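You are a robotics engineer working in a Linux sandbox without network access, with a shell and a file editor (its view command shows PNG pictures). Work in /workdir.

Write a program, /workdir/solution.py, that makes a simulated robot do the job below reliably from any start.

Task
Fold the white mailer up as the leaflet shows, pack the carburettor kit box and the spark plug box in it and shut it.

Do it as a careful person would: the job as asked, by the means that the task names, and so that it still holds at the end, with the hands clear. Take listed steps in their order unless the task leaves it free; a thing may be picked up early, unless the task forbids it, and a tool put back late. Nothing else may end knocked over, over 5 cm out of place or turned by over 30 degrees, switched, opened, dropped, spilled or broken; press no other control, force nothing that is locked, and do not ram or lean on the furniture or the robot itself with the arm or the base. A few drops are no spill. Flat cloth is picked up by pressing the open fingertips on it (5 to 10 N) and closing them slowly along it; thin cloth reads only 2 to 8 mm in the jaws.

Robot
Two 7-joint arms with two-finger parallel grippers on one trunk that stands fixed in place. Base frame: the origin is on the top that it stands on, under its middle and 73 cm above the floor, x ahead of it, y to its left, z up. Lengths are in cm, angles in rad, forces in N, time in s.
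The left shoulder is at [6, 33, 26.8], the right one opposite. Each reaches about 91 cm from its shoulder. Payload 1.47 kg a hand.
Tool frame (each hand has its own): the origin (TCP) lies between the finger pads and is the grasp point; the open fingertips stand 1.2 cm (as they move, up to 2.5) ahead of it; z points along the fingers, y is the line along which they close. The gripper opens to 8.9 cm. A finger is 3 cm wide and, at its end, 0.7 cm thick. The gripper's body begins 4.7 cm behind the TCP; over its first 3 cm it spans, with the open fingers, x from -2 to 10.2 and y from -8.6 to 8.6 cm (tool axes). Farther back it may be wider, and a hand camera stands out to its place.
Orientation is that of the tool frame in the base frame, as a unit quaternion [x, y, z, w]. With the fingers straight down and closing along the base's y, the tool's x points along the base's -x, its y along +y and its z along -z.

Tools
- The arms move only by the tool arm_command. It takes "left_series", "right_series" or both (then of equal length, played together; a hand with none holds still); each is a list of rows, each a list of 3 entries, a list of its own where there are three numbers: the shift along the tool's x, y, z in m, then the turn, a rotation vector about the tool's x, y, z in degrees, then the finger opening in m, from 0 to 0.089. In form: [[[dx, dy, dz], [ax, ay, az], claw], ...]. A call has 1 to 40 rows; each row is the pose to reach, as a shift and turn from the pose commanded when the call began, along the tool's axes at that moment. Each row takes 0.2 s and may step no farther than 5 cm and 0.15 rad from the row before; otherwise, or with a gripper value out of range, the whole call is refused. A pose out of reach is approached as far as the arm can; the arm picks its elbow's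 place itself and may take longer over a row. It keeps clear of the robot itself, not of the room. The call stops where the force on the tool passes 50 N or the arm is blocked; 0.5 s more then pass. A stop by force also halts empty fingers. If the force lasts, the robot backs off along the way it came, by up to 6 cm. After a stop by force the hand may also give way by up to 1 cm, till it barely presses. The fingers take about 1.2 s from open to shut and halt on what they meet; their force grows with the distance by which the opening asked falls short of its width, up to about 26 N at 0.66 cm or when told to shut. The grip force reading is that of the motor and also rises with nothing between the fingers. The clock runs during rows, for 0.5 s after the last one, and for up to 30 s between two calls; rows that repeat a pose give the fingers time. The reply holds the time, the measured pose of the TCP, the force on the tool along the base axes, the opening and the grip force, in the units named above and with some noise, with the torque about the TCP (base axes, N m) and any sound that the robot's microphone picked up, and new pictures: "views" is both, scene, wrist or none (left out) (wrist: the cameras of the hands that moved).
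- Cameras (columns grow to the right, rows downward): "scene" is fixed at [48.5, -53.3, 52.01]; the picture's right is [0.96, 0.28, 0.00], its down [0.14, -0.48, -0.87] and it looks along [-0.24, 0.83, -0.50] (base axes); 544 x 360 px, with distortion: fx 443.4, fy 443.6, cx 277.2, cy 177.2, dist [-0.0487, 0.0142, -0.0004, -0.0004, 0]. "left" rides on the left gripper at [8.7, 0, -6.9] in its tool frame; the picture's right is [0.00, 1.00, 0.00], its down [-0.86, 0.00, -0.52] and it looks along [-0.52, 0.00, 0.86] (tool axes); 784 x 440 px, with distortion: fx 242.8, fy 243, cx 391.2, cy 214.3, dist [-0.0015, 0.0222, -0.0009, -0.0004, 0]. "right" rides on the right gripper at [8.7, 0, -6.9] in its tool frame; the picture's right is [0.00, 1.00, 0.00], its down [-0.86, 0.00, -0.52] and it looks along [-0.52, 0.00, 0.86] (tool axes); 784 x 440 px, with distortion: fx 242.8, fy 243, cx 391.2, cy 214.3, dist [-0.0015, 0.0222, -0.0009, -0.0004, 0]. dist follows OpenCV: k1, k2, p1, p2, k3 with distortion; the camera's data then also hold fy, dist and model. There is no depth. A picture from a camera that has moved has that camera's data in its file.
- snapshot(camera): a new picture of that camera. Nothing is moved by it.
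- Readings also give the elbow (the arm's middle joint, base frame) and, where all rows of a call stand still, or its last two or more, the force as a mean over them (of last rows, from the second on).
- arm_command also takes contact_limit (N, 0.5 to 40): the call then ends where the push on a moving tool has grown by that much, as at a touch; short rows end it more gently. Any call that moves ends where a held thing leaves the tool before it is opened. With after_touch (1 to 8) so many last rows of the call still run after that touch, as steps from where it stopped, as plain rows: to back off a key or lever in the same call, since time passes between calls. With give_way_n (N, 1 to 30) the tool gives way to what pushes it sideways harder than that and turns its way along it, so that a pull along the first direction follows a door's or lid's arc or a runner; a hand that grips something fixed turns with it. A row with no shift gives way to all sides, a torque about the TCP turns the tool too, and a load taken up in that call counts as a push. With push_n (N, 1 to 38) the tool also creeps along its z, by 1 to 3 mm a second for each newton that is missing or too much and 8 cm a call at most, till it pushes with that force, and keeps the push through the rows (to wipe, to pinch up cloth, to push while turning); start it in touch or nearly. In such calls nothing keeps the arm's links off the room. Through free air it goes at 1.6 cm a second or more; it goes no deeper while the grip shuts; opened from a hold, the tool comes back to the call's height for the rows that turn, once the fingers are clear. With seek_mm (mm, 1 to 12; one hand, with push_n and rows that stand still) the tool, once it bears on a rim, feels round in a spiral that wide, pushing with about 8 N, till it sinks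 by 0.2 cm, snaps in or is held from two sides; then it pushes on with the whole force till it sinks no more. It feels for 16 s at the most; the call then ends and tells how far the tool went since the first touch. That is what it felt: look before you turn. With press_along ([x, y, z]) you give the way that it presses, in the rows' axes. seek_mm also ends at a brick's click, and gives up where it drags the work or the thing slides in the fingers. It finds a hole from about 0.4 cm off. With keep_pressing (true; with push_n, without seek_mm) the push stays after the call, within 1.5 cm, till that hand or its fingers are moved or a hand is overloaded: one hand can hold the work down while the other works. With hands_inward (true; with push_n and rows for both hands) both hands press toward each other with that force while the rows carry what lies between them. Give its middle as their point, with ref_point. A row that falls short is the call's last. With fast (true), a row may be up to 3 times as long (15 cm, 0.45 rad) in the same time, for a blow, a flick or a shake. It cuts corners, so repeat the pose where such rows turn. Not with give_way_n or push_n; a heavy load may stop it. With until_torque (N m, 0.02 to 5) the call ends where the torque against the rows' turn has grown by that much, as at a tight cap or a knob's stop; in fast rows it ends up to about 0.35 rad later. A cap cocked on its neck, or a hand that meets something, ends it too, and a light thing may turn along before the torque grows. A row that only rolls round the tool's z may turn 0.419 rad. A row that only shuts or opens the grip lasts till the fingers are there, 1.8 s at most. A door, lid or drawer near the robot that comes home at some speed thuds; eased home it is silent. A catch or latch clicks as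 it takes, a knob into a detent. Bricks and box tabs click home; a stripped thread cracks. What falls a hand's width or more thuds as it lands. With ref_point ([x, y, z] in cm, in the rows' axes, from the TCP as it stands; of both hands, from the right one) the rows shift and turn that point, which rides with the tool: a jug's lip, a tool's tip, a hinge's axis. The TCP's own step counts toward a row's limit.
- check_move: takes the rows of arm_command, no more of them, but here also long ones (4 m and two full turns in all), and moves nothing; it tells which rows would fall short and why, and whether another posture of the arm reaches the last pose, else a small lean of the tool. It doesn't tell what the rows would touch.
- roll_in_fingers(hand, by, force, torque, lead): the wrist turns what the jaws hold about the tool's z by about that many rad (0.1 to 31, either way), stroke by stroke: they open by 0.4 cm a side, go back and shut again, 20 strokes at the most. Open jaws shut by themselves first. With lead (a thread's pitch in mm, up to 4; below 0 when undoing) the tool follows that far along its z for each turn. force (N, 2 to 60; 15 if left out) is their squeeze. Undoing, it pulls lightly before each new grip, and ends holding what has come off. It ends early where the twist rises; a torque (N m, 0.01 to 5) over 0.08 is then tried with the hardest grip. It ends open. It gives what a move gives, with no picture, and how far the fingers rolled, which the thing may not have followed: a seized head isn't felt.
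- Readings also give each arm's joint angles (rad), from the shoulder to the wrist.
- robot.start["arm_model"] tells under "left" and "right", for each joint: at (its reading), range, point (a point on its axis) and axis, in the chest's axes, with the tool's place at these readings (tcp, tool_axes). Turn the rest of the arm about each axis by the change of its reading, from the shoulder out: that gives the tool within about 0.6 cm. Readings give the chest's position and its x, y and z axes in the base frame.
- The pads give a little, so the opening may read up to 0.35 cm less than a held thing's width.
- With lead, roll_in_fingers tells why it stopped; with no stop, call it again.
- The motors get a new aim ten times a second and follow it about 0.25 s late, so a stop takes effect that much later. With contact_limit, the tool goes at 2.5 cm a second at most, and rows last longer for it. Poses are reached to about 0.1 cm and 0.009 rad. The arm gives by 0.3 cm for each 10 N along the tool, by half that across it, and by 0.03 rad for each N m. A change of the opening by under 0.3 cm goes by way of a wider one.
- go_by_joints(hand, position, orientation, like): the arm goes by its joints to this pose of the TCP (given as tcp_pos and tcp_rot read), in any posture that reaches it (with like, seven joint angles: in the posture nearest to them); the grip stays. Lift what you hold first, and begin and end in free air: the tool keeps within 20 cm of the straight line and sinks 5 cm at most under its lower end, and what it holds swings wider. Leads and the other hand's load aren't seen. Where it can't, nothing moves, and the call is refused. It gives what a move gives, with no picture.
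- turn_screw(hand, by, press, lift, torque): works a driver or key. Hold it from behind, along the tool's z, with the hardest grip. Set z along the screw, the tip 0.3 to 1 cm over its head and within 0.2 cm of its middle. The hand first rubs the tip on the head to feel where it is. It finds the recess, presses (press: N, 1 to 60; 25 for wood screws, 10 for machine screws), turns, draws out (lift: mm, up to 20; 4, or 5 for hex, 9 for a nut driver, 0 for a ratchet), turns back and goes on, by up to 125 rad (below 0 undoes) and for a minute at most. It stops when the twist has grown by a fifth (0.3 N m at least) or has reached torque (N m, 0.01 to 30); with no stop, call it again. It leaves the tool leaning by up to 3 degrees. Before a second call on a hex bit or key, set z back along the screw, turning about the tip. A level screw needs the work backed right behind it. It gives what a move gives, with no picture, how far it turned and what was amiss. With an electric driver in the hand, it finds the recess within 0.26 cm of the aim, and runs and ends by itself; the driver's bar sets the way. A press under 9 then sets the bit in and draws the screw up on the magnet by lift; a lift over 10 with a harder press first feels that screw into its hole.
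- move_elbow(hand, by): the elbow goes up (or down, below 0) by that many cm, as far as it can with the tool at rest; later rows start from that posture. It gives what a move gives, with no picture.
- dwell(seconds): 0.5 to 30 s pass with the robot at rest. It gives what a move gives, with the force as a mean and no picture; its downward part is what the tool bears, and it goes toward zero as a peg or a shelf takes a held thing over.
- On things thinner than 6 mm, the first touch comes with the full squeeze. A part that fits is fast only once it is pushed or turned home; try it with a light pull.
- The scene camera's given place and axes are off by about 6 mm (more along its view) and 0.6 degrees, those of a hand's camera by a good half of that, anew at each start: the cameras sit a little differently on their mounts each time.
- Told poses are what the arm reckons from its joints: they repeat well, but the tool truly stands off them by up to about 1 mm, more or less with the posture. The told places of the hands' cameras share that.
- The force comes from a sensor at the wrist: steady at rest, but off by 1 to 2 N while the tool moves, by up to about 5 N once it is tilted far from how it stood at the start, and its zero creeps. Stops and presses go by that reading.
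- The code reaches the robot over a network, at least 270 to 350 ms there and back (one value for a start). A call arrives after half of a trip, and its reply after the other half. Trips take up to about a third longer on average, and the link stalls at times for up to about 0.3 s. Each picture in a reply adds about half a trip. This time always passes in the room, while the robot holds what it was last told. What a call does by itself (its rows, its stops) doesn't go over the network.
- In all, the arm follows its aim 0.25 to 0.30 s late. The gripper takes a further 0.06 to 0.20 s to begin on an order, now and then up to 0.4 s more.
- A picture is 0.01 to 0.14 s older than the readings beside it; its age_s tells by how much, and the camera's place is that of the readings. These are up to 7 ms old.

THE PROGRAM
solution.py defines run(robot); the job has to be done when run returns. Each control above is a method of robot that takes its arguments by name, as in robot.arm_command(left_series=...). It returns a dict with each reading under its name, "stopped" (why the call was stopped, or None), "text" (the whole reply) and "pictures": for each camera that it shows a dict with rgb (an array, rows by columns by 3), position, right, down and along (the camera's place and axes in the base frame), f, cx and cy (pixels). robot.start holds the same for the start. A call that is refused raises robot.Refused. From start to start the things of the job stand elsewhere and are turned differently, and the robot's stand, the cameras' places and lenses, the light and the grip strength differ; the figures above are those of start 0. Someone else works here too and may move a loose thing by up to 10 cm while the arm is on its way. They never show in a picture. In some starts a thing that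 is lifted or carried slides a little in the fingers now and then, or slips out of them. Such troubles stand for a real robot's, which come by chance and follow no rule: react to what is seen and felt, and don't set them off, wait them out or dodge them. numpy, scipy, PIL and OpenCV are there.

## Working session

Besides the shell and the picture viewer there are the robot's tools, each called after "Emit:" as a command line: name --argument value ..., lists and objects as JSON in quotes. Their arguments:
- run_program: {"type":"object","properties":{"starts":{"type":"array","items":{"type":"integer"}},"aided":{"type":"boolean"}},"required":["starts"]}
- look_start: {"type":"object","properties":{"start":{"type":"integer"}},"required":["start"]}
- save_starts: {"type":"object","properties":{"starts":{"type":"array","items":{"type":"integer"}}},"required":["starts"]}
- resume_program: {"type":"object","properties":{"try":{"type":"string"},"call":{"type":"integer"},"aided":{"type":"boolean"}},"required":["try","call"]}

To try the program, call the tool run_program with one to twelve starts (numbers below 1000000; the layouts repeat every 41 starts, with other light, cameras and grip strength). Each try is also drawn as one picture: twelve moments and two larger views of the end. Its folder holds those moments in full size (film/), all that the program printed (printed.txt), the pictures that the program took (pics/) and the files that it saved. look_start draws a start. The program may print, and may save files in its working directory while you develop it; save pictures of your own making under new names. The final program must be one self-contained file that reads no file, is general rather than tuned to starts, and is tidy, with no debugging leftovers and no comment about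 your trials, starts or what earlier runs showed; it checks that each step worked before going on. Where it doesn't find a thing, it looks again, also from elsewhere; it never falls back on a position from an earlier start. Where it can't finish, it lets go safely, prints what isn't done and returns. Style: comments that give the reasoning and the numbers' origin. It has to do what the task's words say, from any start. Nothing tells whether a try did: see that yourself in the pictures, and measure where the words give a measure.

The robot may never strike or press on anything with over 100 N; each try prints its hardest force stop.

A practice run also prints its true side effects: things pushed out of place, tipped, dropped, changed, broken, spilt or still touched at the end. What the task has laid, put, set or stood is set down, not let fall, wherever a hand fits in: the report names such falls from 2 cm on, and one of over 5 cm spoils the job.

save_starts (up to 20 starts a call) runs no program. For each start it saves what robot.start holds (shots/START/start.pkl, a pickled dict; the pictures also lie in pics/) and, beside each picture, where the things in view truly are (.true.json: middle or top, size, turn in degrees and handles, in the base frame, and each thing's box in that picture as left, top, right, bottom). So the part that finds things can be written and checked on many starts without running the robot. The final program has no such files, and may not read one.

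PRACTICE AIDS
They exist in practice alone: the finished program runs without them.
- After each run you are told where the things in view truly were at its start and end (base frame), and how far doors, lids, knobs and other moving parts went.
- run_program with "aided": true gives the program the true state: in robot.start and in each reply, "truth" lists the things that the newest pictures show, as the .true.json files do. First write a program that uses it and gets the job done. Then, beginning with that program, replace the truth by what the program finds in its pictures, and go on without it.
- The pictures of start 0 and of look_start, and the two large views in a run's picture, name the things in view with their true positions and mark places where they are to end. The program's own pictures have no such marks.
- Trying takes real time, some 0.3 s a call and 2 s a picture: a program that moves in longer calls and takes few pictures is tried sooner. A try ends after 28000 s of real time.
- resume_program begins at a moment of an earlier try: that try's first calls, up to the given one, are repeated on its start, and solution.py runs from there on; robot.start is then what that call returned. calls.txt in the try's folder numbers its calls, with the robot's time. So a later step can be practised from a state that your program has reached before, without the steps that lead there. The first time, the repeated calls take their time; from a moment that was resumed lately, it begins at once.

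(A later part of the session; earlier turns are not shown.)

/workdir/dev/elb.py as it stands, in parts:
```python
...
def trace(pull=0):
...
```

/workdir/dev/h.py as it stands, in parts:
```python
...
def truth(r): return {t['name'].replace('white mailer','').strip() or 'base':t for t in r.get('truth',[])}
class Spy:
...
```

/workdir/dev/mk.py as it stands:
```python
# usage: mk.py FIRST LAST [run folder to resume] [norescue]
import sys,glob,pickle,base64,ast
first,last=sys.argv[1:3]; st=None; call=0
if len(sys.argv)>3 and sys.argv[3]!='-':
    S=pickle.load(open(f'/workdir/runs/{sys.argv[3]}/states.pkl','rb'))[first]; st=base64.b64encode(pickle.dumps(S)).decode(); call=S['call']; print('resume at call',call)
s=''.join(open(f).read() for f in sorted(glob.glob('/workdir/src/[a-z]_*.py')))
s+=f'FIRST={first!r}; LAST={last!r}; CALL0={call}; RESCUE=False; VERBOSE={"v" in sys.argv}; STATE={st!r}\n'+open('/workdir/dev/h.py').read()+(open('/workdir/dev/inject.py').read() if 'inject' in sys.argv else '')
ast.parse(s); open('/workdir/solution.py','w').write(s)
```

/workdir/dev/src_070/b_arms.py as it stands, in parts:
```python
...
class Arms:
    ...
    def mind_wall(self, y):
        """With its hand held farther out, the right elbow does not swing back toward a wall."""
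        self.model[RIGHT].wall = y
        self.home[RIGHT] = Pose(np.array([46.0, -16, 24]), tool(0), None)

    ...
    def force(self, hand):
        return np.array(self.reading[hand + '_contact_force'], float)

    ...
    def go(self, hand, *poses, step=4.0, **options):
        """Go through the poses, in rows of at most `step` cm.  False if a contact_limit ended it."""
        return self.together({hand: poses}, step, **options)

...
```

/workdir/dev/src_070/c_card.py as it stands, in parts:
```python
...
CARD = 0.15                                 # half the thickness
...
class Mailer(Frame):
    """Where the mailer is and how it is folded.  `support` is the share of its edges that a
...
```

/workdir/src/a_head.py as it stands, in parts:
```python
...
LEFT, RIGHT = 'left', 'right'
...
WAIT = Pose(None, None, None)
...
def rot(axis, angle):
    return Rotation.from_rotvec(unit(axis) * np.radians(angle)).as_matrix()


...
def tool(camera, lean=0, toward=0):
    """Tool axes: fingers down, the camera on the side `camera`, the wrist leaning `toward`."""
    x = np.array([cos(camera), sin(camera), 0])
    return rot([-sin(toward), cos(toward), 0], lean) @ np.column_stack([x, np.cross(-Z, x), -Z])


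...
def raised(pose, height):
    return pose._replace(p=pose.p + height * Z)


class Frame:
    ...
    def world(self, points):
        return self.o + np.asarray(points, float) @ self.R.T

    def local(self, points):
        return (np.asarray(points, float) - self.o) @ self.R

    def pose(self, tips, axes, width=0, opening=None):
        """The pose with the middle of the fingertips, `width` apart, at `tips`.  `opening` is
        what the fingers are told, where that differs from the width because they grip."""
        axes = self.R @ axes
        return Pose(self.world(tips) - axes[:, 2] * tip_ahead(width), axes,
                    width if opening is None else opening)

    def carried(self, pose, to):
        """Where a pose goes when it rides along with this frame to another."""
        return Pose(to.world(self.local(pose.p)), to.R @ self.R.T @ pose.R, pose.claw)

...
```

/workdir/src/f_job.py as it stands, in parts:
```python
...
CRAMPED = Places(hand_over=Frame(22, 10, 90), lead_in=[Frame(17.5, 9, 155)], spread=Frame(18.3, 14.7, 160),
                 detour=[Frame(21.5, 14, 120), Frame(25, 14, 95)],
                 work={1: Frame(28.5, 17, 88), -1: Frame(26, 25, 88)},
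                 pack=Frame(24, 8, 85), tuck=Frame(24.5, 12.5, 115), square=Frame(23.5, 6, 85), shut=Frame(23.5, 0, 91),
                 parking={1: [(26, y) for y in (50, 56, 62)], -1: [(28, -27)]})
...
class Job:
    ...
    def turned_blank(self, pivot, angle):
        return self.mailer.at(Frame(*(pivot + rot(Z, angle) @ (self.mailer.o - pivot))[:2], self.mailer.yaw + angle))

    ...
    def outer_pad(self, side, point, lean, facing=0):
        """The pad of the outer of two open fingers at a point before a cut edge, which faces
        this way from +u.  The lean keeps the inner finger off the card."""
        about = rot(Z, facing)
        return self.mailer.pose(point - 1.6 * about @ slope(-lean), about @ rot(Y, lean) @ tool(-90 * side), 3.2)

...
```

```bash
cd /workdir/runs; sed -n '22,75p' 071_start10/log.txt | cut -c1-260
```

```text
28 76.7 park:1035 make_room:1048 l[27.01, 56.06, 4.15] F[0.2, -0.1, -1.4] w2.4 q4=2.513 q7=-0.424 el[13.0, 38.0, 55.0] []
29 78.3 set_down:1006 park:1038 l[27.05, 56.05, 3.26] F[0.1, 0.0, -0.4] w2.4 q4=2.515 q7=-0.419 el[14.0, 38.0, 55.0] ["stopped in row 1 (left hand): the force on the tool changed by as much as was asked; the commanded pose now lies on the row's line, as far al
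30 80.4 set_down:1007 park:1038 l[27.05, 56.05, 3.25] F[0.3, -0.2, -1.1] w3.6 q4=2.515 q7=-0.419 el[14.0, 38.0, 55.0] []
31 82.1 park:1039 make_room:1048 l[27.04, 55.93, 16.28] F[0.5, 0.1, -0.8] w3.6 q4=2.409 q7=-0.494 el[6.0, 34.0, 57.0] []
32 83.9 home:823 park:1040 l[29.98, 35.92, 24.0] F[-0.4, 0.2, -0.3] w3.6 q4=2.686 q7=-0.119 el[-12.0, 31.0, 50.0] []
33 85.8 home:823 park:1040 l[30.0, 35.96, 24.0] F[-0.2, -0.1, 0.0] w8.84 q4=2.684 q7=-0.12 el[-12.0, 31.0, 50.0] []
34 90.0 turn_blank:1181 raise_walls:1309 r[15.53, 1.41, 14.26] F[-0.1, -0.2, -0.1] w8.88 q4=2.334 q7=1.557 el[6.0, -29.0, 56.0] []
35 92.3 turn_blank:1181 raise_walls:1309 r[15.52, 1.41, 14.3] F[0.1, 0.2, -0.1] w0.0 q4=2.334 q7=1.552 el[6.0, -29.0, 56.0] []
36 94.0 press:1112 turn_blank:1182 r[15.56, 1.42, 6.01] F[0.1, 0.0, -0.2] w0.0 q4=2.405 q7=1.625 el[8.0, -24.0, 55.0] []
37 96.1 press:1113 turn_blank:1182 r[15.52, 1.39, 3.76] F[-0.1, -0.1, -0.4] w0.0 q4=2.412 q7=1.651 el[8.0, -23.0, 55.0] []
38 98.0 press:1116 turn_blank:1182 r[15.49, 1.44, 2.94] F[0.2, -1.4, 3.1] w0.0 q4=2.412 q7=1.66 el[8.0, -22.0, 54.0] []
39 101.2 turn_blank:1183 raise_walls:1309 l[34.31, -11.5, 14.82] F[-0.3, -0.4, -0.6] w8.84 q4=1.758 q7=-1.904 el[14.0, 20.0, 52.0] []
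40 103.1 turn_blank:1183 raise_walls:1309 l[34.39, -11.43, 14.8] F[-0.2, -0.6, -0.7] w3.16 q4=1.758 q7=-1.902 el[14.0, 20.0, 52.0] []
41 104.8 turn_blank:1184 raise_walls:1309 l[34.35, -11.46, 5.83] F[0.1, -0.5, -0.5] w3.16 q4=1.836 q7=-1.878 el[16.0, 17.0, 50.0] []
42 115.4 turn_blank:1185 raise_walls:1309 l[36.23, 7.56, 3.03] F[0.8, 1.5, 2.6] w3.16 q4=2.384 q7=-1.478 el[15.0, 25.0, 54.0] ["stopped in row 17 (left hand): the force on the tool changed by as much as was asked; the commanded pose now lies on the row's line,
43 117.1 turn_blank:1186 raise_walls:1309 l[36.23, 7.27, 14.81] F[-0.3, -0.2, -1.0] w3.16 q4=2.281 q7=-1.414 el[10.0, 30.0, 56.0] r[15.56, 1.38, 14.89] F[-0.2, -0.3, -0.4] w0.0 q4=2.328 q7=1.545 el[6.0, -29.0, 56.0] []
45 turn_blank sup 0.92 at [15.1, 0.1] -44 err u0.06 v-0.04 y0.4
46 126.2 home:823 turn_blank:1190 l[30.0, 36.03, 23.96] F[-0.1, -0.3, -0.5] w3.16 q4=2.684 q7=-0.117 el[-12.0, 31.0, 50.0] []
47 129.4 home:823 turn_blank:1190 r[46.06, -15.98, 24.0] F[-0.1, 0.3, -0.7] w0.0 q4=2.14 q7=0.389 el[7.0, -32.0, 56.0] []
48 141.7 turn_blank:1181 raise_walls:1309 r[16.24, 3.47, 14.28] F[0.2, 0.4, -0.4] w0.0 q4=2.257 q7=1.553 el[7.0, -27.0, 56.0] []
49 143.4 press:1112 turn_blank:1182 r[16.13, 3.48, 6.05] F[0.3, 0.1, -0.3] w0.0 q4=2.321 q7=1.676 el[10.0, -23.0, 54.0] []
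50 145.7 press:1113 turn_blank:1182 r[16.23, 3.4, 3.72] F[0.2, 0.0, -0.3] w0.0 q4=2.328 q7=1.714 el[11.0, -22.0, 54.0] []
51 147.6 press:1116 turn_blank:1182 r[16.22, 3.42, 2.94] F[-0.4, -1.2, 3.9] w0.0 q4=2.327 q7=1.728 el[11.0, -21.0, 54.0] []
52 150.3 turn_blank:1183 raise_walls:1309 l[36.83, 3.48, 14.79] F[0.3, -0.6, -0.7] w3.16 q4=2.169 q7=-1.56 el[12.0, 28.0, 56.0] []
53 152.0 turn_blank:1184 raise_walls:1309 l[36.81, 3.55, 5.8] F[0.0, -0.3, -0.6] w3.16 q4=2.253 q7=-1.525 el[16.0, 26.0, 54.0] []
54 162.2 turn_blank:1185 raise_walls:1309 l[28.04, 18.6, 3.04] F[-0.2, 0.9, 3.0] w3.16 q4=2.876 q7=-1.093 el[6.0, 32.0, 57.0] ["stopped in row 17 (left hand): the force on the tool changed by as much as was asked; the commanded pose now lies on the row's line,
55 163.9 turn_blank:1186 raise_walls:1309 l[28.21, 18.52, 14.84] F[0.0, -0.2, -0.6] w3.16 q4=2.738 q7=-1.051 el[-3.0, 37.0, 55.0] r[16.22, 3.44, 14.97] F[-0.1, 0.2, -0.7] w0.0 q4=2.25 q7=1.546 el[7.0, -28.0, 56.0] []
57 turn_blank sup 0.94 at [15.5, 0.4] -5 err u0.03 v-0.07 y-0.2
58 173.5 home:823 turn_blank:1190 l[30.0, 36.01, 24.01] F[0.1, -0.2, -0.4] w3.16 q4=2.684 q7=-0.12 el[-12.0, 31.0, 50.0] []
59 176.8 home:823 turn_blank:1190 r[46.04, -16.05, 23.97] F[0.2, 0.5, 0.1] w0.0 q4=2.14 q7=0.387 el[7.0, -32.0, 56.0] []
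60 182.3 turn_blank:1181 raise_walls:1309 r[17.25, 3.48, 13.98] F[-0.4, 0.6, 0.0] w0.0 q4=2.985 q7=-0.093 el[-1.0, -37.0, 56.0] []
61 184.7 press:1112 turn_blank:1182 r[17.21, 3.48, 6.25] F[0.1, 0.6, -0.3] w0.0 q4=2.909 q7=-0.846 el[10.0, -25.0, 55.0] []
62 187.0 press:1113 turn_blank:1182 r[17.23, 3.47, 3.92] F[-0.5, 0.6, -0.4] w0.0 q4=2.887 q7=-0.871 el[13.0, -21.0, 53.0] []
63 188.9 press:1116 turn_blank:1182 r[17.23, 3.5, 3.12] F[-0.7, -0.1, 2.8] w0.0 q4=2.875 q7=-0.876 el[14.0, -20.0, 52.0] []
64 192.4 turn_blank:1183 raise_walls:1309 l[34.43, -5.99, 14.86] F[-0.1, -0.4, -0.9] w3.16 q4=1.988 q7=-2.178 el[13.0, 24.0, 54.0] []
65 194.2 turn_blank:1184 raise_walls:1309 l[34.4, -5.93, 5.8] F[-0.1, -0.5, -0.5] w3.16 q4=2.065 q7=-2.135 el[15.0, 20.0, 52.0] []
66 198.9 turn_blank:1185 raise_walls:1309 l[36.1, -1.68, 3.04] F[1.6, 0.1, 2.1] w3.16 q4=2.162 q7=-2.056 el[16.0, 21.0, 52.0] ["stopped in row 9 (left hand): the force on the tool changed by as much as was asked; the commanded pose now lies on the row's line, 
67 200.6 turn_blank:1186 raise_walls:1309 l[36.02, -1.84, 14.77] F[0.1, -0.3, -0.9] w3.16 q4=2.068 q7=-2.094 el[12.0, 25.0, 55.0] r[17.18, 3.5, 15.1] F[-0.4, 0.5, -0.5] w0.0 q4=2.946 q7=-0.627 el[-3.0, -38.0, 55.0] []
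69 turn_blank sup 0.88 at [16.0, 0.7] 2 err u0.01 v0.02 y0.0
70 211.3 home:823 turn_blank:1190 l[29.99, 35.99, 23.96] F[-0.2, 0.0, -0.3] w3.16 q4=2.684 q7=-0.117 el[-13.0, 31.0, 50.0] []
71 214.4 home:823 turn_blank:1190 r[45.97, -15.9, 23.99] F[-0.3, 0.4, -0.2] w0.0 q4=2.145 q7=0.382 el[7.0, -32.0, 57.0] []
72 218.8 turn_blank:1181 raise_walls:1309 r[18.16, 5.78, 14.31] F[0.2, 0.2, -0.6] w0.0 q4=2.159 q7=-0.045 el[8.0, -25.0, 55.0] []
73 220.5 press:1112 turn_blank:1182 r[18.14, 5.68, 6.18] F[-0.1, -0.2, -0.2] w0.0 q4=2.229 q7=0.012 el[9.0, -21.0, 54.0] []
74 222.7 press:1113 turn_blank:1182 r[18.14, 5.72, 3.88] F[-0.3, 0.2, -0.3] w0.0 q4=2.234 q7=0.033 el[9.0, -20.0, 53.0] []
75 224.6 press:1116 turn_blank:1182 r[18.13, 5.74, 3.09] F[-0.5, -1.0, 3.4] w0.0 q4=2.234 q7=0.04 el[9.0, -19.0, 53.0] []
76 228.0 turn_blank:1183 raise_walls:1309 l[35.69, -3.27, 14.87] F[-0.3, -0.6, -0.8] w3.16 q4=2.033 q7=-2.114 el[13.0, 25.0, 55.0] []
77 229.6 turn_blank:1184 raise_walls:1309 l[35.66, -3.18, 5.81] F[0.0, -0.4, -0.7] w3.16 q4=2.114 q7=-2.087 el[15.0, 22.0, 53.0] []
78 233.7 turn_blank:1185 raise_walls:1309 l[36.28, -0.37, 3.02] F[1.2, 0.2, 1.4] w3.16 q4=2.192 q7=-2.033 el[16.0, 22.0, 52.0] ["stopped in row 8 (left hand): the force on the tool changed by as much as was asked; the commanded pose now lies on the row's line,
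79 235.4 turn_blank:1186 raise_walls:1309 l[36.13, -0.47, 14.8] F[0.0, -0.6, -0.8] w3.16 q4=2.108 q7=-2.073 el[12.0, 26.0, 55.0] r[18.11, 5.74, 15.08] F[0.2, 0.1, -0.6] w0.0 q4=2.152 q7=-0.052 el[8.0, -25.0, 56.0] []
81 turn_blank sup 0.91 at [16.4, 1.0] 6 err u0.17 v-0.02 y-0.0
82 245.3 home:823 turn_blank:1190 l[29.99, 35.99, 23.99] F[0.4, -0.4, -0.4] w3.16 q4=2.684 q7=-0.122 el[-12.0, 31.0, 50.0] []
83 247.5 home:823 turn_blank:1190 r[46.06, -16.07, 24.06] F[-0.2, 0.4, -0.4] w0.0 q4=2.138 q7=0.387 el[7.0, -32.0, 57.0] []
84 250.9 turn_blank:1181 raise_walls:1309 r[18.26, 5.56, 14.31] F[-0.2, 0.1, -0.8] w0.0 q4=2.166 q7=-0.054 el[8.0, -25.0, 55.0] []
85 252.7 press:1112 turn_blank:1182 r[18.3, 5.52, 6.12] F[0.1, 0.6, -0.5] w0.0 q4=2.236 q7=0.01 el[9.0, -21.0, 54.0] []
```

```bash
cd /workdir/runs; sed -n '/^371 /,/^390 /p' 071_start10/log.txt | cut -c1-260; echo; grep -A14 '^190 attempt' 071_start38/log.txt | cut -c1-260
```

```text
371 crease_walls sup 0.63 at [18.3, 14.7] 160 err u0.08 v0.06 y-0.2
372 1024.6 crease_walls:1291 raise_walls:1320 l[24.95, 18.33, 5.5] F[-0.6, 0.0, 0.8] w0.28 q4=3.061 q7=-0.033 el[-2.0, 36.0, 55.0] []
373 1026.4 crease_walls:1292 raise_walls:1320 r[20.18, -3.5, 6.58] F[-0.1, -0.2, -0.2] w0.0 q4=2.923 q7=-0.438 el[4.0, -30.0, 56.0] []
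374 1027.8 press:1112 crease_walls:1293 r[19.93, 1.74, 5.93] F[-0.1, -0.5, -0.3] w0.0 q4=2.782 q7=-0.489 el[9.0, -29.0, 56.0] []
375 1030.0 press:1113 crease_walls:1293 r[19.99, 1.72, 3.64] F[-0.1, -0.4, 0.0] w0.0 q4=2.747 q7=-0.63 el[12.0, -28.0, 55.0] []
376 1032.1 press:1116 crease_walls:1293 r[19.96, 1.7, 2.76] F[-1.5, -1.1, 5.0] w0.0 q4=2.735 q7=-0.688 el[14.0, -27.0, 55.0] []
377 1033.8 press:1116 crease_walls:1293 r[19.98, 1.7, 2.65] F[-2.6, -1.9, 13.7] w0.0 q4=2.733 q7=-0.709 el[14.0, -27.0, 55.0] []
378 1038.7 crease_walls:1294 raise_walls:1320 l[19.8, 4.18, 15.0] F[1.0, 0.6, 3.9] w0.32 q4=2.642 q7=0.552 el[-4.0, 35.0, 55.0] []
379 1040.8 crease_walls:1295 raise_walls:1320 r[29.3, -12.74, 15.13] F[0.2, 0.1, -0.2] w0.0 q4=2.793 q7=0.145 el[-5.0, -31.0, 54.0] []
380 1043.1 home:823 crease_walls:1296 r[46.04, -16.01, 24.04] F[-0.2, 0.2, 0.1] w0.0 q4=2.14 q7=0.38 el[7.0, -32.0, 56.0] []
381 1045.1 crease_walls:1297 raise_walls:1320 l[17.15, -2.69, 11.12] F[-1.3, -3.0, 11.6] w0.28 q4=2.084 q7=1.436 el[16.0, 22.0, 53.0] []
382 1066.0 dwell:329 crease_walls:1298  []
383 1072.1 crease_walls:1299 raise_walls:1320 l[24.96, 18.33, 5.51] F[1.0, 0.7, 2.7] w0.32 q4=3.063 q7=-0.058 el[-3.0, 35.0, 55.0] []
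384 1073.8 carry:903 bend:910 l[24.05, 15.94, 5.09] F[0.6, -1.0, 1.2] w0.32 q4=2.852 q7=0.721 el[-1.0, 30.0, 56.0] []
385 1076.6 dwell:329 crease_walls:1302  []
386 1078.3 carry:903 bend:910 l[24.96, 18.32, 5.47] F[0.0, -0.4, 1.3] w0.32 q4=3.063 q7=-0.061 el[-3.0, 36.0, 55.0] []
387 1083.3 carry:903 slide:907 l[31.6, 19.73, 5.54] F[2.0, -2.4, 0.6] w0.92 q4=2.808 q7=-1.22 el[6.0, 33.0, 57.0] []
388 1085.0 carry:903 bend:910 l[33.69, 19.65, 4.67] F[0.3, -1.7, 0.1] w0.8 q4=2.349 q7=-1.381 el[17.0, 29.0, 54.0] []
389 1087.5 let_go:899 withdraw:922 l[38.53, 19.53, 12.32] F[0.6, 0.1, -1.0] w2.8 q4=2.121 q7=-1.37 el[16.0, 30.0, 55.0] []
390 1088.7 withdraw:923 dwithdraw:1729 l[38.49, 19.46, 18.04] F[0.6, 0.1, -1.0] w2.8 q4=2.049 q7=-1.347 el[14.0, 31.0, 55.0] []

190 attempt sup 0.85 at [16.4, 15.5] -48 err u0.09 v0.04 y-0.2 back=-0/-0
191 568.4 turn_blank:1181 raise_walls:1309 l[16.66, 15.92, 14.22] F[0.4, 0.9, 1.0] w8.88 q4=2.876 q7=-1.778 el[0.0, 47.0, 53.0] []
192 570.7 turn_blank:1181 raise_walls:1309 l[16.68, 15.96, 14.26] F[0.3, 0.4, 0.8] w0.0 q4=2.875 q7=-1.777 el[0.0, 47.0, 53.0] []
193 572.4 press:1112 turn_blank:1182 l[16.59, 15.96, 6.05] F[0.3, 0.6, 0.9] w0.0 q4=2.986 q7=-1.67 el[2.0, 40.0, 56.0] []
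194 574.7 press:1113 turn_blank:1182 l[16.68, 15.91, 3.73] F[0.0, 0.5, 0.9] w0.0 q4=2.993 q7=-1.621 el[4.0, 36.0, 56.0] []
195 576.8 press:1116 turn_blank:1182 l[16.7, 15.89, 2.9] F[0.7, 2.0, 4.3] w0.0 q4=2.993 q7=-1.597 el[4.0, 35.0, 56.0] []
196 579.8 turn_blank:1183 raise_walls:1309 r[25.88, -2.15, 14.81] F[-0.3, 0.0, -0.2] w8.84 q4=2.669 q7=-1.318 el[2.0, -36.0, 56.0] []
197 581.8 turn_blank:1183 raise_walls:1309 r[25.95, -2.14, 14.83] F[-0.2, 0.3, -0.3] w3.2 q4=2.667 q7=-1.318 el[2.0, -36.0, 56.0] []
198 583.5 turn_blank:1184 raise_walls:1309 r[25.95, -2.21, 5.82] F[-0.3, 0.2, -0.2] w3.2 q4=2.745 q7=-1.208 el[7.0, -30.0, 56.0] []
199 587.0 turn_blank:1185 raise_walls:1309 r[27.14, -1.25, 2.84] F[-0.2, 0.1, 0.1] w3.2 q4=2.695 q7=-1.124 el[11.0, -27.0, 55.0] ["stopped in row 7 (right hand): the force on the tool changed by as much as was asked; the commanded pose now lies on the row's li
200 588.7 turn_blank:1186 raise_walls:1309 l[16.65, 15.9, 14.91] F[0.3, 0.6, 0.6] w0.0 q4=2.862 q7=-1.789 el[0.0, 47.0, 52.0] r[27.12, -1.25, 14.84] F[-0.2, -0.1, -0.2] w3.2 q4=2.621 q7=-1.379 el[2.0, -34.0, 56.0] []
202 turn_blank sup 0.92 at [16.5, 15.6] -47 err u0.10 v0.03 y0.3
203 599.9 home:823 turn_blank:1190 r[46.04, -15.97, 24.03] F[-0.3, -0.2, -0.4] w3.2 q4=2.135 q7=0.382 el[7.0, -32.0, 56.0] []
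204 602.9 home:823 turn_blank:1190 l[29.95, 36.02, 23.99] F[0.8, 0.3, 0.3] w0.0 q4=2.683 q7=-0.115 el[-12.0, 31.0, 50.0] []
205 611.7 turn_blank:1181 raise_walls:1309 l[16.71, 16.07, 14.23] F[0.3, 0.7, 0.8] w0.0 q4=2.88 q7=-1.777 el[0.0, 47.0, 53.0] []
```

```bash
cd /workdir/runs; grep -n 'turn_blank' 071_start38/log.txt | head -24 | cut -c1-200; grep -n '^==' 071_start38/log.txt; cat ../dev/inject.py | head -30
```

```text
49:61 158.8 turn_blank:1181 raise_walls:1309 l[16.98, 16.1, 14.23] F[-0.1, 0.1, 1.2] w8.88 q4=2.857 q7=0.646 el[-4.0, 43.0, 53.0] []
50:62 161.1 turn_blank:1181 raise_walls:1309 l[17.01, 16.13, 14.22] F[0.2, 0.0, 0.6] w0.0 q4=2.855 q7=0.642 el[-4.0, 43.0, 53.0] []
51:63 162.8 press:1112 turn_blank:1182 l[16.96, 16.1, 6.12] F[0.1, -0.2, 0.6] w0.0 q4=2.965 q7=0.545 el[1.0, 38.0, 56.0] []
52:64 165.1 press:1113 turn_blank:1182 l[17.0, 16.1, 3.77] F[0.2, -0.1, 0.6] w0.0 q4=2.976 q7=0.499 el[4.0, 36.0, 56.0] []
53:65 167.0 press:1116 turn_blank:1182 l[17.05, 16.07, 3.09] F[-1.8, 0.9, 7.1] w0.0 q4=2.974 q7=0.483 el[4.0, 35.0, 57.0] []
54:66 169.8 turn_blank:1183 raise_walls:1309 r[20.66, -4.6, 14.81] F[-0.4, -0.2, -0.4] w8.88 q4=2.791 q7=-1.079 el[-4.0, -39.0, 54.0] []
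55:67 171.7 turn_blank:1183 raise_walls:1309 r[20.68, -4.63, 14.79] F[0.1, -0.1, -0.1] w3.2 q4=2.793 q7=-1.079 el[-4.0, -39.0, 54.0] []
56:68 173.3 turn_blank:1184 raise_walls:1309 r[20.72, -4.61, 5.84] F[-0.2, -0.2, -0.4] w3.2 q4=2.887 q7=-0.962 el[2.0, -32.0, 56.0] []
57:69 176.8 turn_blank:1185 raise_walls:1309 r[21.83, -3.96, 2.86] F[0.4, 0.6, 1.6] w3.2 q4=2.852 q7=-0.766 el[7.0, -29.0, 56.0] ["stopped in row 7 (right hand): the force on the tool changed by as mu
58:70 178.5 turn_blank:1186 raise_walls:1309 l[17.06, 16.08, 15.12] F[-0.1, -0.3, 0.6] w0.0 q4=2.838 q7=0.639 el[-4.0, 43.0, 53.0] r[21.77, -4.08, 14.82] F[0.1, -0.3, 0.0] w3.2 q4=2.765 q7=-1.101 el[-
59:72 turn_blank sup 0.90 at [15.4, 14.8] -61 err u0.09 v0.01 y0.5
60:73 188.2 home:823 turn_blank:1190 r[46.06, -16.01, 24.02] F[0.5, -0.6, -0.2] w3.2 q4=2.138 q7=0.386 el[7.0, -32.0, 57.0] []
61:74 190.3 home:823 turn_blank:1190 l[30.02, 35.97, 24.0] F[0.0, 0.1, 0.1] w0.0 q4=2.681 q7=-0.119 el[-12.0, 31.0, 50.0] []
62:75 195.5 turn_blank:1181 raise_walls:1309 l[16.99, 16.18, 14.27] F[-0.1, -0.2, 0.6] w0.0 q4=2.857 q7=0.644 el[-4.0, 43.0, 53.0] []
63:76 197.2 press:1112 turn_blank:1182 l[17.01, 16.28, 6.13] F[-0.2, -0.3, 0.5] w0.0 q4=2.967 q7=0.541 el[1.0, 38.0, 56.0] []
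64:77 199.5 press:1113 turn_blank:1182 l[16.98, 16.21, 3.79] F[0.1, -0.3, 0.7] w0.0 q4=2.978 q7=0.499 el[4.0, 36.0, 56.0] []
65:78 201.4 press:1116 turn_blank:1182 l[17.02, 16.19, 3.07] F[-1.6, 0.8, 6.8] w0.0 q4=2.978 q7=0.482 el[4.0, 35.0, 56.0] []
66:79 204.2 turn_blank:1183 raise_walls:1309 r[20.89, -4.45, 14.79] F[0.2, -0.3, 0.3] w3.2 q4=2.786 q7=-1.098 el[-4.0, -39.0, 54.0] []
67:80 205.9 turn_blank:1184 raise_walls:1309 r[20.96, -4.5, 5.76] F[0.0, 0.0, 0.0] w3.2 q4=2.88 q7=-0.977 el[3.0, -32.0, 56.0] []
68:81 209.5 turn_blank:1185 raise_walls:1309 r[22.68, -3.62, 2.89] F[0.7, 0.6, 1.7] w3.2 q4=2.829 q7=-0.827 el[8.0, -29.0, 56.0] ["stopped in row 7 (right hand): the force on the tool changed by as mu
69:82 211.3 turn_blank:1186 raise_walls:1309 l[17.05, 16.17, 15.11] F[-0.2, -0.2, 0.2] w0.0 q4=2.84 q7=0.637 el[-4.0, 43.0, 53.0] r[22.53, -3.72, 14.8] F[0.3, -0.2, -0.1] w3.2 q4=2.749 q7=-1.161 el[-2
70:84 turn_blank sup 0.88 at [15.6, 14.9] -59 err u0.11 v0.08 y0.5
71:85 220.9 home:823 turn_blank:1190 r[46.06, -16.06, 23.97] F[0.2, -0.1, 0.0] w3.2 q4=2.138 q7=0.379 el[7.0, -32.0, 56.0] []
72:86 222.9 home:823 turn_blank:1190 l[29.97, 36.03, 24.05] F[0.3, 0.0, 0.3] w0.0 q4=2.679 q7=-0.122 el[-12.0, 31.0, 50.0] []
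1:== survey 0 0.0
26:== raise_walls 36 87.3
def run(robot):
    j=Job(Spy(robot)); j.survey(); report(j,'survey'); R=j.arms.robot
    for k,t in R.T.items():
        if k in('washing basket','leaflet','blue tray'): print(k,t['centre'],t['size'],t['yaw'])
    print({k.name:(np.round(c.o[:2],1),round(c.yaw)) for k,c in j.cartons.items()})
    if j.mailer.o[1]>5: return
    M=j.mailer; piv=np.array([-1,0,0])
    axes=tool(30,20,110); 
    j.arms.travel(LEFT,M.pose(piv+12*Z,M.R.T@axes))
    j.press(LEFT,-1,0,M.R.T@axes,10)
    ax=tool(-50,8,-90)
    def at(M,q,z):
        n=M.R@Y
        return M.pose(np.array(q,float)+Y*tip_reach(ax,n)+Z*(z+tip_reach(ax,Z)),M.R.T@ax)
    j.arms.travel(RIGHT,at(M,(-23,9,0),10))
    j.go(RIGHT,at(M,(-23,9,0),1),WAIT); j.go(RIGHT,at(M,(-23,9,0),0.05),WAIT,WAIT)
    c=M.world(piv)
    def turned_by(a):
        return Frame(*(c+rot(Z,a)@(M.o-c))[:2],M.yaw+a)
    j.go(RIGHT,*[at(turned_by(a),(-23,7.75,0),0.05) for a in range(0,26,3)],WAIT,step=2)
    j.mailer=M.at(turned_by(24)); j.go(RIGHT,raised(j.arms.aim[RIGHT],12)); j.look(LEFT,RIGHT); report(j,'after')
    M=j.mailer; c=M.world(piv)
    def at(M,q,z):
        n=M.R@X
        return M.pose(np.array(q,float)+X*tip_reach(ax,n)+Z*(z+tip_reach(ax,Z)),M.R.T@ax)
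    j.go(RIGHT,at(M,(6,20,0),10),at(M,(6,20,0),1),WAIT); j.go(RIGHT,at(M,(6,20,0),0.05),WAIT,WAIT)
    j.go(RIGHT,*[at(turned_by(a),(4.77,20,0),0.05) for a in range(0,61,3)],WAIT,step=2)
    j.mailer=M.at(turned_by(60)); j.go(RIGHT,raised(j.arms.aim[RIGHT],12)); j.look(LEFT,RIGHT); report(j,'after')
    j.go(LEFT,raised(j.arms.aim[LEFT],12))
```

```bash
cd /workdir/dev; cat > inject.py <<'EOF'
def run(robot):
    S=pickle.loads(base64.b64decode(STATE)); robot.start.setdefault('arm_model',S['model'])
    j=Job(Spy(robot)); j.places=CRAMPED; j.arms.mind_wall(-50.3); j.errors=S['err']; j.mailer=Mailer(*S['M']); j.arms.robot.n=68
    A=j.arms; A.aim[LEFT]=A.aim[LEFT]._replace(claw=0); A.aim[RIGHT]=A.aim[RIGHT]._replace(claw=3.2)
    def say(t): print(t,'R',np.round(A.pose(RIGHT).p-A.aim[RIGHT].p,2),np.round(A.force(RIGHT),1),'L',np.round(A.pose(LEFT).p-A.aim[LEFT].p,2),np.round(A.force(LEFT),1))
    def seen():
        r=robot.snapshot(camera='right'); t=truth(r)
        print('   truth',{k:(v['centre'],v['yaw']) for k,v in t.items() if k in('base','right inner wall')})
    pivot=np.array([16.2,16.1,0]); M=j.mailer
    def P(a,z=CARD,gap=0,side=0):
        c=[j.outer_pad(s,np.array([4.77+gap,19.5,z]),9,0) for s in (1,-1)]
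        c=max(c,key=lambda p:np.trace(p.R.T@A.aim[RIGHT].R))
        return M.carried(c,j.turned_blank(pivot,a))
    j.go(RIGHT,P(0,.7,1),WAIT,WAIT); say('over')
    j.go(RIGHT,P(0,.15,1),WAIT,WAIT); say('low')
    for a in(-1,0,.5,1,1.5,2,3,4,6,8): j.go(RIGHT,P(a),WAIT,WAIT); say(a)
    seen()
    j.go(RIGHT,*[P(a) for a in range(9,16)],WAIT,WAIT); say('15 in 1deg rows'); seen()
    j.go(RIGHT,*[P(a) for a in range(18,28,3)],WAIT,WAIT); say('27 in 3deg rows'); seen()
    j.go(LEFT,raised(A.aim[LEFT],2),WAIT)
    for a in(29,31,34): j.go(RIGHT,P(a),WAIT,WAIT); say(('free',a))
    seen()
    j.go(RIGHT,*[P(a) for a in range(36,56,2)],WAIT,WAIT); say('54 free'); seen()
EOF
python mk.py raise_walls raise_walls 071_start38 inject
```

```text
resume at call 36
```

Emit:
resume_program --try "071_start38" --call 68 --aided true

```text
start 38: the program crashed; ended at 192 s after 13 calls; force stops 0; side effects: mailer is still touched; mailer right inner is still touched; picture: runs/072_start38/film.png
truly, at the start (base frame, cm): white mailer middle [15.4, 14.7, 0.2], turned -61.0 degrees; carburettor kit box middle [12.8, -7.5, 0.9], turned 166.0 degrees; spark plug box middle [13.7, 61.0, 1.1], turned -87.0 degrees; leaflet middle [52.1, 15.8, 13.3], turned -99.0 degrees; white mailer right lid wing middle [34.8, 13.4, 0.2], turned to 0.0 degrees (shut 90.0, open 0.0); white mailer right back ear middle [27.9, 8.8, 0.2], turned to 0.0 degrees (shut 90.0, open 0.0); white mailer right inner wall middle [24.6, -2.3, 0.2], turned to -0.0 degrees (shut 90.0, open 0.0); white mailer right wall top middle [23.0, 0.7, 0.2], turned to -0.0 degrees (shut 90.0, open 0.0); white mailer tuck flap middle [36.6, 26.3, 0.2], turned to -0.0 degrees (shut 90.0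, open 0.0); white mailer lid middle [29.8, 22.6, 0.2], turned to -0.0 degrees (shut 90.0, open 0.0); white mailer right outer wall middle [21.3, 3.8, 0.2], turned to -0.0 degrees (shut 90.0, open 0.0); white mailer back wall middle [22.7, 18.7, 0.2], turned to -0.0 degrees (shut 90.0, open 0.0); grease tin middle [67.0, -19.0, 3.1], turned -90.0 degrees
truly, at the end (base frame, cm): white mailer middle [16.0, 14.7, 0.2], turned -55.0 degrees; carburettor kit box middle [34.3, 54.8, 0.9], turned 167.0 degrees; spark plug box middle [26.1, 56.0, 1.1], turned 0.0 degrees; white mailer right inner wall middle [27.1, -1.1, 0.2], turned to 0.0 degrees (shut 90.0, open 0.0); white mailer right wall top middle [25.2, 1.6, 0.2], turned to -0.1 degrees (shut 90.0, open 0.0); white mailer back wall middle [22.8, 19.5, 0.2], turned to 0.0 degrees (shut 90.0, open 0.0); white mailer right outer wall middle [23.2, 4.5, 0.2], turned to 0.1 degrees (shut 90.0, open 0.0); white mailer right front ear middle [15.8, 0.8, 0.2], turned to 0.0 degrees (shut 90.0, open 0.0); white mailer front wall middle [9.2, 10.0, 0.2], turned to 0.0 degrees (shut 90.0, open 0.0); white mailer left outer wall middle [8.8, 25.0, 0.2], turned to 0.0 degrees (shut 90.0, open 0.0); white mailer left back ear middle [16.2, 28.6, 0.2], turned to 0.0 degrees (shut 90.0, open 0.0); white mailer right back ear middle [29.1, 10.2, 0.2], turned to 0.0 degrees (shut 90.0, open 0.0); white mailer left front ear middle [2.9, 19.3, 0.2], turned to 0.0 degrees (shut 90.0, open 0.0); white mailer lid middle [29.5, 24.2, 0.2], turned to -0.0 degrees (shut 90.0, open 0.0); white mailer left wall top middle [6.8, 27.8, 0.2], turned to -0.0 degrees (shut 90.0, open 0.0); white mailer left lid wing middle [23.4, 32.8, 0.2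], turned to 0.0 degrees (shut 90.0, open 0.0)
truly, parts that move: white mailer right lid wing turns from 90 (shut) to 0 (open) degrees: 0 at the start, 0 to 0 on the way, 0 at the end; white mailer right back ear turns from 90 (shut) to 0 (open) degrees: 0 at the start, 0 to 0 on the way, 0 at the end; white mailer right inner wall turns from 90 (shut) to 0 (open) degrees: -0 at the start, -0 to 0.1 on the way, 0 at the end; white mailer right wall top turns from 90 (shut) to 0 (open) degrees: -0 at the start, -0.1 to -0 on the way, -0.1 at the end; white mailer tuck flap turns from 90 (shut) to 0 (open) degrees: -0 at the start, -0 to -0 on the way, -0 at the end; white mailer lid turns from 90 (shut) to 0 (open) degrees: -0 at the start, -0 to -0 on the way, -0 at the end; white mailer right outer wall turns from 90 (shut) to 0 (open) degrees: -0 at the start, -0 to 0.1 on the way, 0.1 at the end; white mailer back wall turns from 90 (shut) to 0 (open) degrees: -0 at the start, -0 to -0 on the way, 0 at the end
over R [-0.01  0.03 -0.03] [-0.1 -0.4 -0.1] L [0. 0. 0.] [-1.4  1.2  7.1]
low R [-0.02  0.01 -0.06] [ 0.  -0.3 -0.2] L [0. 0. 0.] [-1.7  0.6  7.2]
-1 R [ 0.02  0.   -0.06] [ 0.  -0.4 -0.1] L [0. 0. 0.] [-1.5  0.8  7. ]
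0 R [-0.01  0.03 -0.07] [ 0.  -0.5 -0.1] L [0.01 0.   0.  ] [-1.6  0.8  7.1]
0.5 R [-0.1  -0.03 -0.06] [-1.3 -1.8  2.9] L [0.01 0.   0.  ] [-1.5  0.7  7.2]
1 R [-0.14 -0.02 -0.07] [-4.4 -2.4  6.5] L [ 0.03 -0.01  0.  ] [-0.9  1.1  6.8]
1.5 R [-0.19  0.01 -0.09] [-5.7 -2.8  8.1] L [ 0.06 -0.02 -0.02] [0.1 1.5 6.4]
2 R [-0.16  0.01 -0.12] [-5.4 -3.   7.9] L [ 0.07 -0.03 -0.02] [0.5 1.4 6.1]
3 R [-0.16  0.07 -0.08] [-3.9 -1.2  4.1] L [ 0.07 -0.03 -0.02] [0.7 1.2 6.4]
4 R [-0.08  0.03 -0.09] [-3.5 -1.3  4.1] L [ 0.09 -0.06 -0.02] [1.  0.3 5.9]
6 R [-0.12 -0.01 -0.1 ] [-5.  -2.5  6.7] L [ 0.08 -0.05 -0.02] [1.  0.2 6.4]
8 R [-0.08  0.02 -0.08] [-2.7 -0.7  2.2] L [ 0.06 -0.02 -0.02] [1.  0.8 6.8]
Traceback (most recent call last):
  File "solution.py", line 1768, in run
    seen()
    ~~~~^^
  File "solution.py", line 1759, in seen
    print('   truth',{k:(v['centre'],v['yaw']) for k,v in t.items() if k in('base','right inner wall')})
                                     ~^^^^^^^
KeyError: 'yaw'
```

```bash
cd /workdir/dev; python - <<'EOF'
s=open('inject.py').read()
s=s[:s.index("    j.go(RIGHT,P(0,.7,1)")].replace("{k:(v['centre'],v['yaw']) for k,v in t.items() if k in('base','right inner wall')}","{k:(v['centre'],v.get('yaw')) for k,v in t.items() if k in('base','right inner wall')}")
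s+='''    j.go(RIGHT,P(0,.7,1),WAIT,WAIT); say('over')
    j.go(RIGHT,P(0,.2,1),WAIT,WAIT); say('low')
    j.go(LEFT,raised(A.aim[LEFT],.4),WAIT,WAIT); say('pin up')
    j.go(LEFT,raised(A.aim[LEFT],-.22),WAIT,WAIT); say('pin light')
    for a in(0,1,2,4,6,8): j.go(RIGHT,P(a,.2),WAIT,WAIT); say(a)
    seen()
    print(j.go(RIGHT,*[P(a,.2) for a in range(10,21,5)],WAIT,WAIT,contact_limit=8)); say('20 slow'); seen()
    j.go(LEFT,raised(A.aim[LEFT],2),WAIT)
    for a in(22,25): j.go(RIGHT,P(a,.2),WAIT,WAIT); say(('free',a))
    seen()
    print(j.go(RIGHT,*[P(a,.2) for a in range(30,56,5)],WAIT,WAIT,contact_limit=8)); say('55 free'); seen()
'''
open('inject.py','w').write(s)
EOF
python mk.py raise_walls raise_walls 071_start38 inject
```

```text
resume at call 36
```

Emit:
resume_program --try "071_start38" --call 68 --aided true

```text
start 38: the program crashed; ended at 194 s after 15 calls; force stops 1, the hardest at 50 N; side effects: mailer right inner is still touched; picture: runs/073_start38/film.png
truly, at the start (base frame, cm): white mailer middle [15.4, 14.7, 0.2], turned -61.0 degrees; carburettor kit box middle [12.8, -7.5, 0.9], turned 166.0 degrees; spark plug box middle [13.7, 61.0, 1.1], turned -87.0 degrees; leaflet middle [52.1, 15.8, 13.3], turned -99.0 degrees; white mailer right lid wing middle [34.8, 13.4, 0.2], turned to 0.0 degrees (shut 90.0, open 0.0); white mailer right back ear middle [27.9, 8.8, 0.2], turned to 0.0 degrees (shut 90.0, open 0.0); white mailer right inner wall middle [24.6, -2.3, 0.2], turned to -0.0 degrees (shut 90.0, open 0.0); white mailer right wall top middle [23.0, 0.7, 0.2], turned to -0.0 degrees (shut 90.0, open 0.0); white mailer tuck flap middle [36.6, 26.3, 0.2], turned to -0.0 degrees (shut 90.0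, open 0.0); white mailer lid middle [29.8, 22.6, 0.2], turned to -0.0 degrees (shut 90.0, open 0.0); white mailer right outer wall middle [21.3, 3.8, 0.2], turned to -0.0 degrees (shut 90.0, open 0.0); white mailer back wall middle [22.7, 18.7, 0.2], turned to -0.0 degrees (shut 90.0, open 0.0); grease tin middle [67.0, -19.0, 3.1], turned -90.0 degrees
truly, at the end (base frame, cm): white mailer middle [16.4, 15.2, 0.2], turned -48.0 degrees; carburettor kit box middle [34.3, 54.8, 0.9], turned 167.0 degrees; white mailer inside top [16.7, 15.5, 0.3], turned -48.0 degrees; white mailer right inner wall middle [29.4, 0.8, 0.2], turned to 0.2 degrees (shut 90.0, open 0.0); white mailer right wall top middle [27.1, 3.3, 0.2], turned to -0.2 degrees (shut 90.0, open 0.0); white mailer right outer wall middle [24.8, 5.9, 0.2], turned to -0.0 degrees (shut 90.0, open 0.0); white mailer back wall middle [22.6, 20.8, 0.2], turned to -0.1 degrees (shut 90.0, open 0.0); white mailer front wall middle [10.3, 9.7, 0.2], turned to 0.2 degrees (shut 90.0, open 0.0); white mailer right front ear middle [17.9, 1.4, 0.2], turned to 0.0 degrees (shut 90.0, open 0.0); white mailer left outer wall middle [8.1, 24.5, 0.2], turned to 0.0 degrees (shut 90.0, open 0.0); white mailer right back ear middle [30.0, 12.3, 0.2], turned to 0.0 degrees (shut 90.0, open 0.0); white mailer left back ear middle [15.0, 29.0, 0.2], turned to 0.0 degrees (shut 90.0, open 0.0); white mailer left front ear middle [2.8, 18.1, 0.2], turned to 0.0 degrees (shut 90.0, open 0.0); white mailer lid middle [28.7, 26.2, 0.2], turned to 0.1 degrees (shut 90.0, open 0.0); white mailer left wall top middle [5.7, 27.1, 0.2], turned to 0.0 degrees (shut 90.0, open 0.0); white mailer left lid wing middle [21.6, 34.0,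 0.2], turned to 0.0 degrees (shut 90.0, open 0.0)
truly, parts that move: white mailer right lid wing turns from 90 (shut) to 0 (open) degrees: 0 at the start, 0 to 0 on the way, 0 at the end; white mailer right back ear turns from 90 (shut) to 0 (open) degrees: 0 at the start, 0 to 0 on the way, 0 at the end; white mailer right inner wall turns from 90 (shut) to 0 (open) degrees: -0 at the start, -0 to 0.3 on the way, 0.2 at the end; white mailer right wall top turns from 90 (shut) to 0 (open) degrees: -0 at the start, -0.3 to -0 on the way, -0.2 at the end; white mailer tuck flap turns from 90 (shut) to 0 (open) degrees: -0 at the start, -0 to -0 on the way, -0 at the end; white mailer lid turns from 90 (shut) to 0 (open) degrees: -0 at the start, -0 to 0.1 on the way, 0.1 at the end; white mailer right outer wall turns from 90 (shut) to 0 (open) degrees: -0 at the start, -0 to -0 on the way, -0 at the end; white mailer back wall turns from 90 (shut) to 0 (open) degrees: -0 at the start, -0.1 to -0 on the way, -0.1 at the end
over R [-0.01  0.01 -0.05] [ 0.1 -0.5 -0.3] L [0. 0. 0.] [-1.4  1.   7. ]
low R [-0.02 -0.01 -0.02] [ 0.2 -0.3 -0.3] L [0. 0. 0.] [-1.6  0.8  7. ]
pin up R [-0.02 -0.01 -0.02] [ 0.3 -0.4  0. ] L [-0.06  0.06 -0.2 ] [-0.1 -0.3  0.4]
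pin light R [-0.02 -0.01 -0.02] [-0.2 -0.2  0. ] L [-0.07  0.07 -0.17] [-0.3 -0.3  1.8]
0 R [-0.03  0.03 -0.04] [ 0.1 -0.1 -0.1] L [-0.07  0.07 -0.17] [-0.2 -0.1  1.8]
1 R [-0.03  0.03  0.02] [-1.5 -1.9  5. ] L [-0.06  0.07 -0.16] [ 0.2 -0.2  1.6]
2 R [-0.03  0.11  0.03] [-2.6 -2.2  8.2] L [-0.07  0.08 -0.16] [0.  0.3 1.7]
4 R [-0.07  0.19  0.06] [-4.6 -1.5  9.3] L [-0.06  0.06 -0.16] [ 0.6 -0.4  1.7]
6 R [-0.06  0.13  0.09] [-2.4  0.9  4.9] L [-0.07  0.07 -0.16] [-0.1 -0.4  1.7]
8 R [-0.04  0.06  0.07] [-3.   0.3  6.2] L [-0.06  0.06 -0.16] [ 0.2 -0.7  1.5]
   truth {'base': ([15.9, 14.8, 0.2], -56.0), 'right inner wall': ([26.8, -1.2, 0.2], None)}
False
20 slow R [0. 0. 0.] [0.6 0.4 1.5] L [-0.08  0.09 -0.16] [-0.3 -0.4  1. ]
   truth {'base': ([16.0, 14.9, 0.2], -54.0), 'right inner wall': ([27.4, -0.8, 0.2], None)}
! 81 ['run:1773', '<module>:74'] ['stopped in row 4 (right hand): the force on the tool passed its limit at 50 N (the readings are from after the']
Traceback (most recent call last):
  File "solution.py", line 1773, in run
    for a in(22,25): j.go(RIGHT,P(a,.2),WAIT,WAIT); say(('free',a))
                     ~~~~^^^^^^^^^^^^^^^^^^^^^^^^^
  File "solution.py", line 300, in go
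    return self.together({hand: poses}, step, **options)
           ~~~~~~~~~~~~~^^^^^^^^^^^^^^^^^^^^^^^^^^^^^^^^
  File "solution.py", line 1725, in dtogether
    ok=_together(a,ways,*x,**k)
  File "solution.py", line 325, in together
    need(arrived, stopped or 'a hand cannot reach its place')
    ~~~~^^^^^^^^^^^^^^^^^^^^^^^^^^^^^^^^^^^^^^^^^^^^^^^^^^^^^
  File "solution.py", line 30, in need
    raise Failed(why)
<run_path>.Failed: stopped in row 4 (right hand): the force on the tool passed its limit at 50 N (the readings are from after the stop); the commanded pose is now the measured one
```

```bash
cd /workdir/dev; python - <<'EOF'
s=open('inject.py').read()
s=s[:s.index("    def seen():")]
s+='''    j.go(LEFT,raised(A.aim[LEFT],3),WAIT)
    def where():
        t=truth(robot.snapshot(camera='right'))['base']; j.mailer=Mailer(*t['centre'][:2],t['yaw'],{}); return j.mailer
    def near(c): return max(c,key=lambda p:np.trace(p.R.T@A.aim[RIGHT].R))
    def pad(lean): return lambda u,z: near([j.outer_pad(s,np.array([u,19.5,z]),lean,0) for s in (1,-1)])
    def shut(cams,lean):
        def f(u,z):
            out=[]
            for c in cams:
                ax=rot(Y,lean)@tool(c); corners=[a*1.5*ax[:,0]+b*.65*ax[:,1] for a in(1,-1) for b in(1,-1)]
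                low=min(c[2] for c in corners); lead=min(c[0] for c in corners)
                out.append(j.mailer.pose([u-lead,19.5,z-low],ax))
            return near(out)
        return f
    for name,f,z in(('pad6',pad(6),.03),('pad6',pad(6),-.06),('flat-10',shut((90,270),-10),-.03),('flat-25',shut((90,270),-25),-.03),('flat0',shut((90,270),0),-.02),('narrow-12',shut((0,180),-12),-.03)):
        try:
            j.go(RIGHT,raised(A.aim[RIGHT],10-A.aim[RIGHT].p[2]),WAIT); M=where()
            j.go(RIGHT,f(5.8,4),WAIT,WAIT,WAIT,WAIT,f(5.8,.6),WAIT,WAIT); j.go(RIGHT,f(5.8,z),WAIT,WAIT,step=.3); F=[np.round(A.force(RIGHT)@M.R,1)[[0,2]].tolist()]
            for u in(5.1,4.5,4.0,3.4):
                j.go(RIGHT,f(u,z),WAIT,step=.3); F.append(np.round(A.force(RIGHT)@M.R,1)[[0,2]].tolist())
            ok=j.go(RIGHT,f(1.8,z),WAIT,contact_limit=12); F.append(np.round(A.force(RIGHT)@M.R,1)[[0,2]].tolist())
            j.go(RIGHT,raised(A.aim[RIGHT],8),WAIT); N=where()
            print(name,z,ok,F,'edge moved',np.round(M.local(N.world([4.77,19.5,0]))[0]-4.77,2),'of -2.97; turn',N.yaw-M.yaw,'shift',np.round(M.local(N.o),1))
        except Exception as e: print(name,z,F,'ERR',str(e)[:80])
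'''
open('inject.py','w').write(s)
EOF
python mk.py raise_walls raise_walls 071_start38 inject
```

```text
resume at call 36
```

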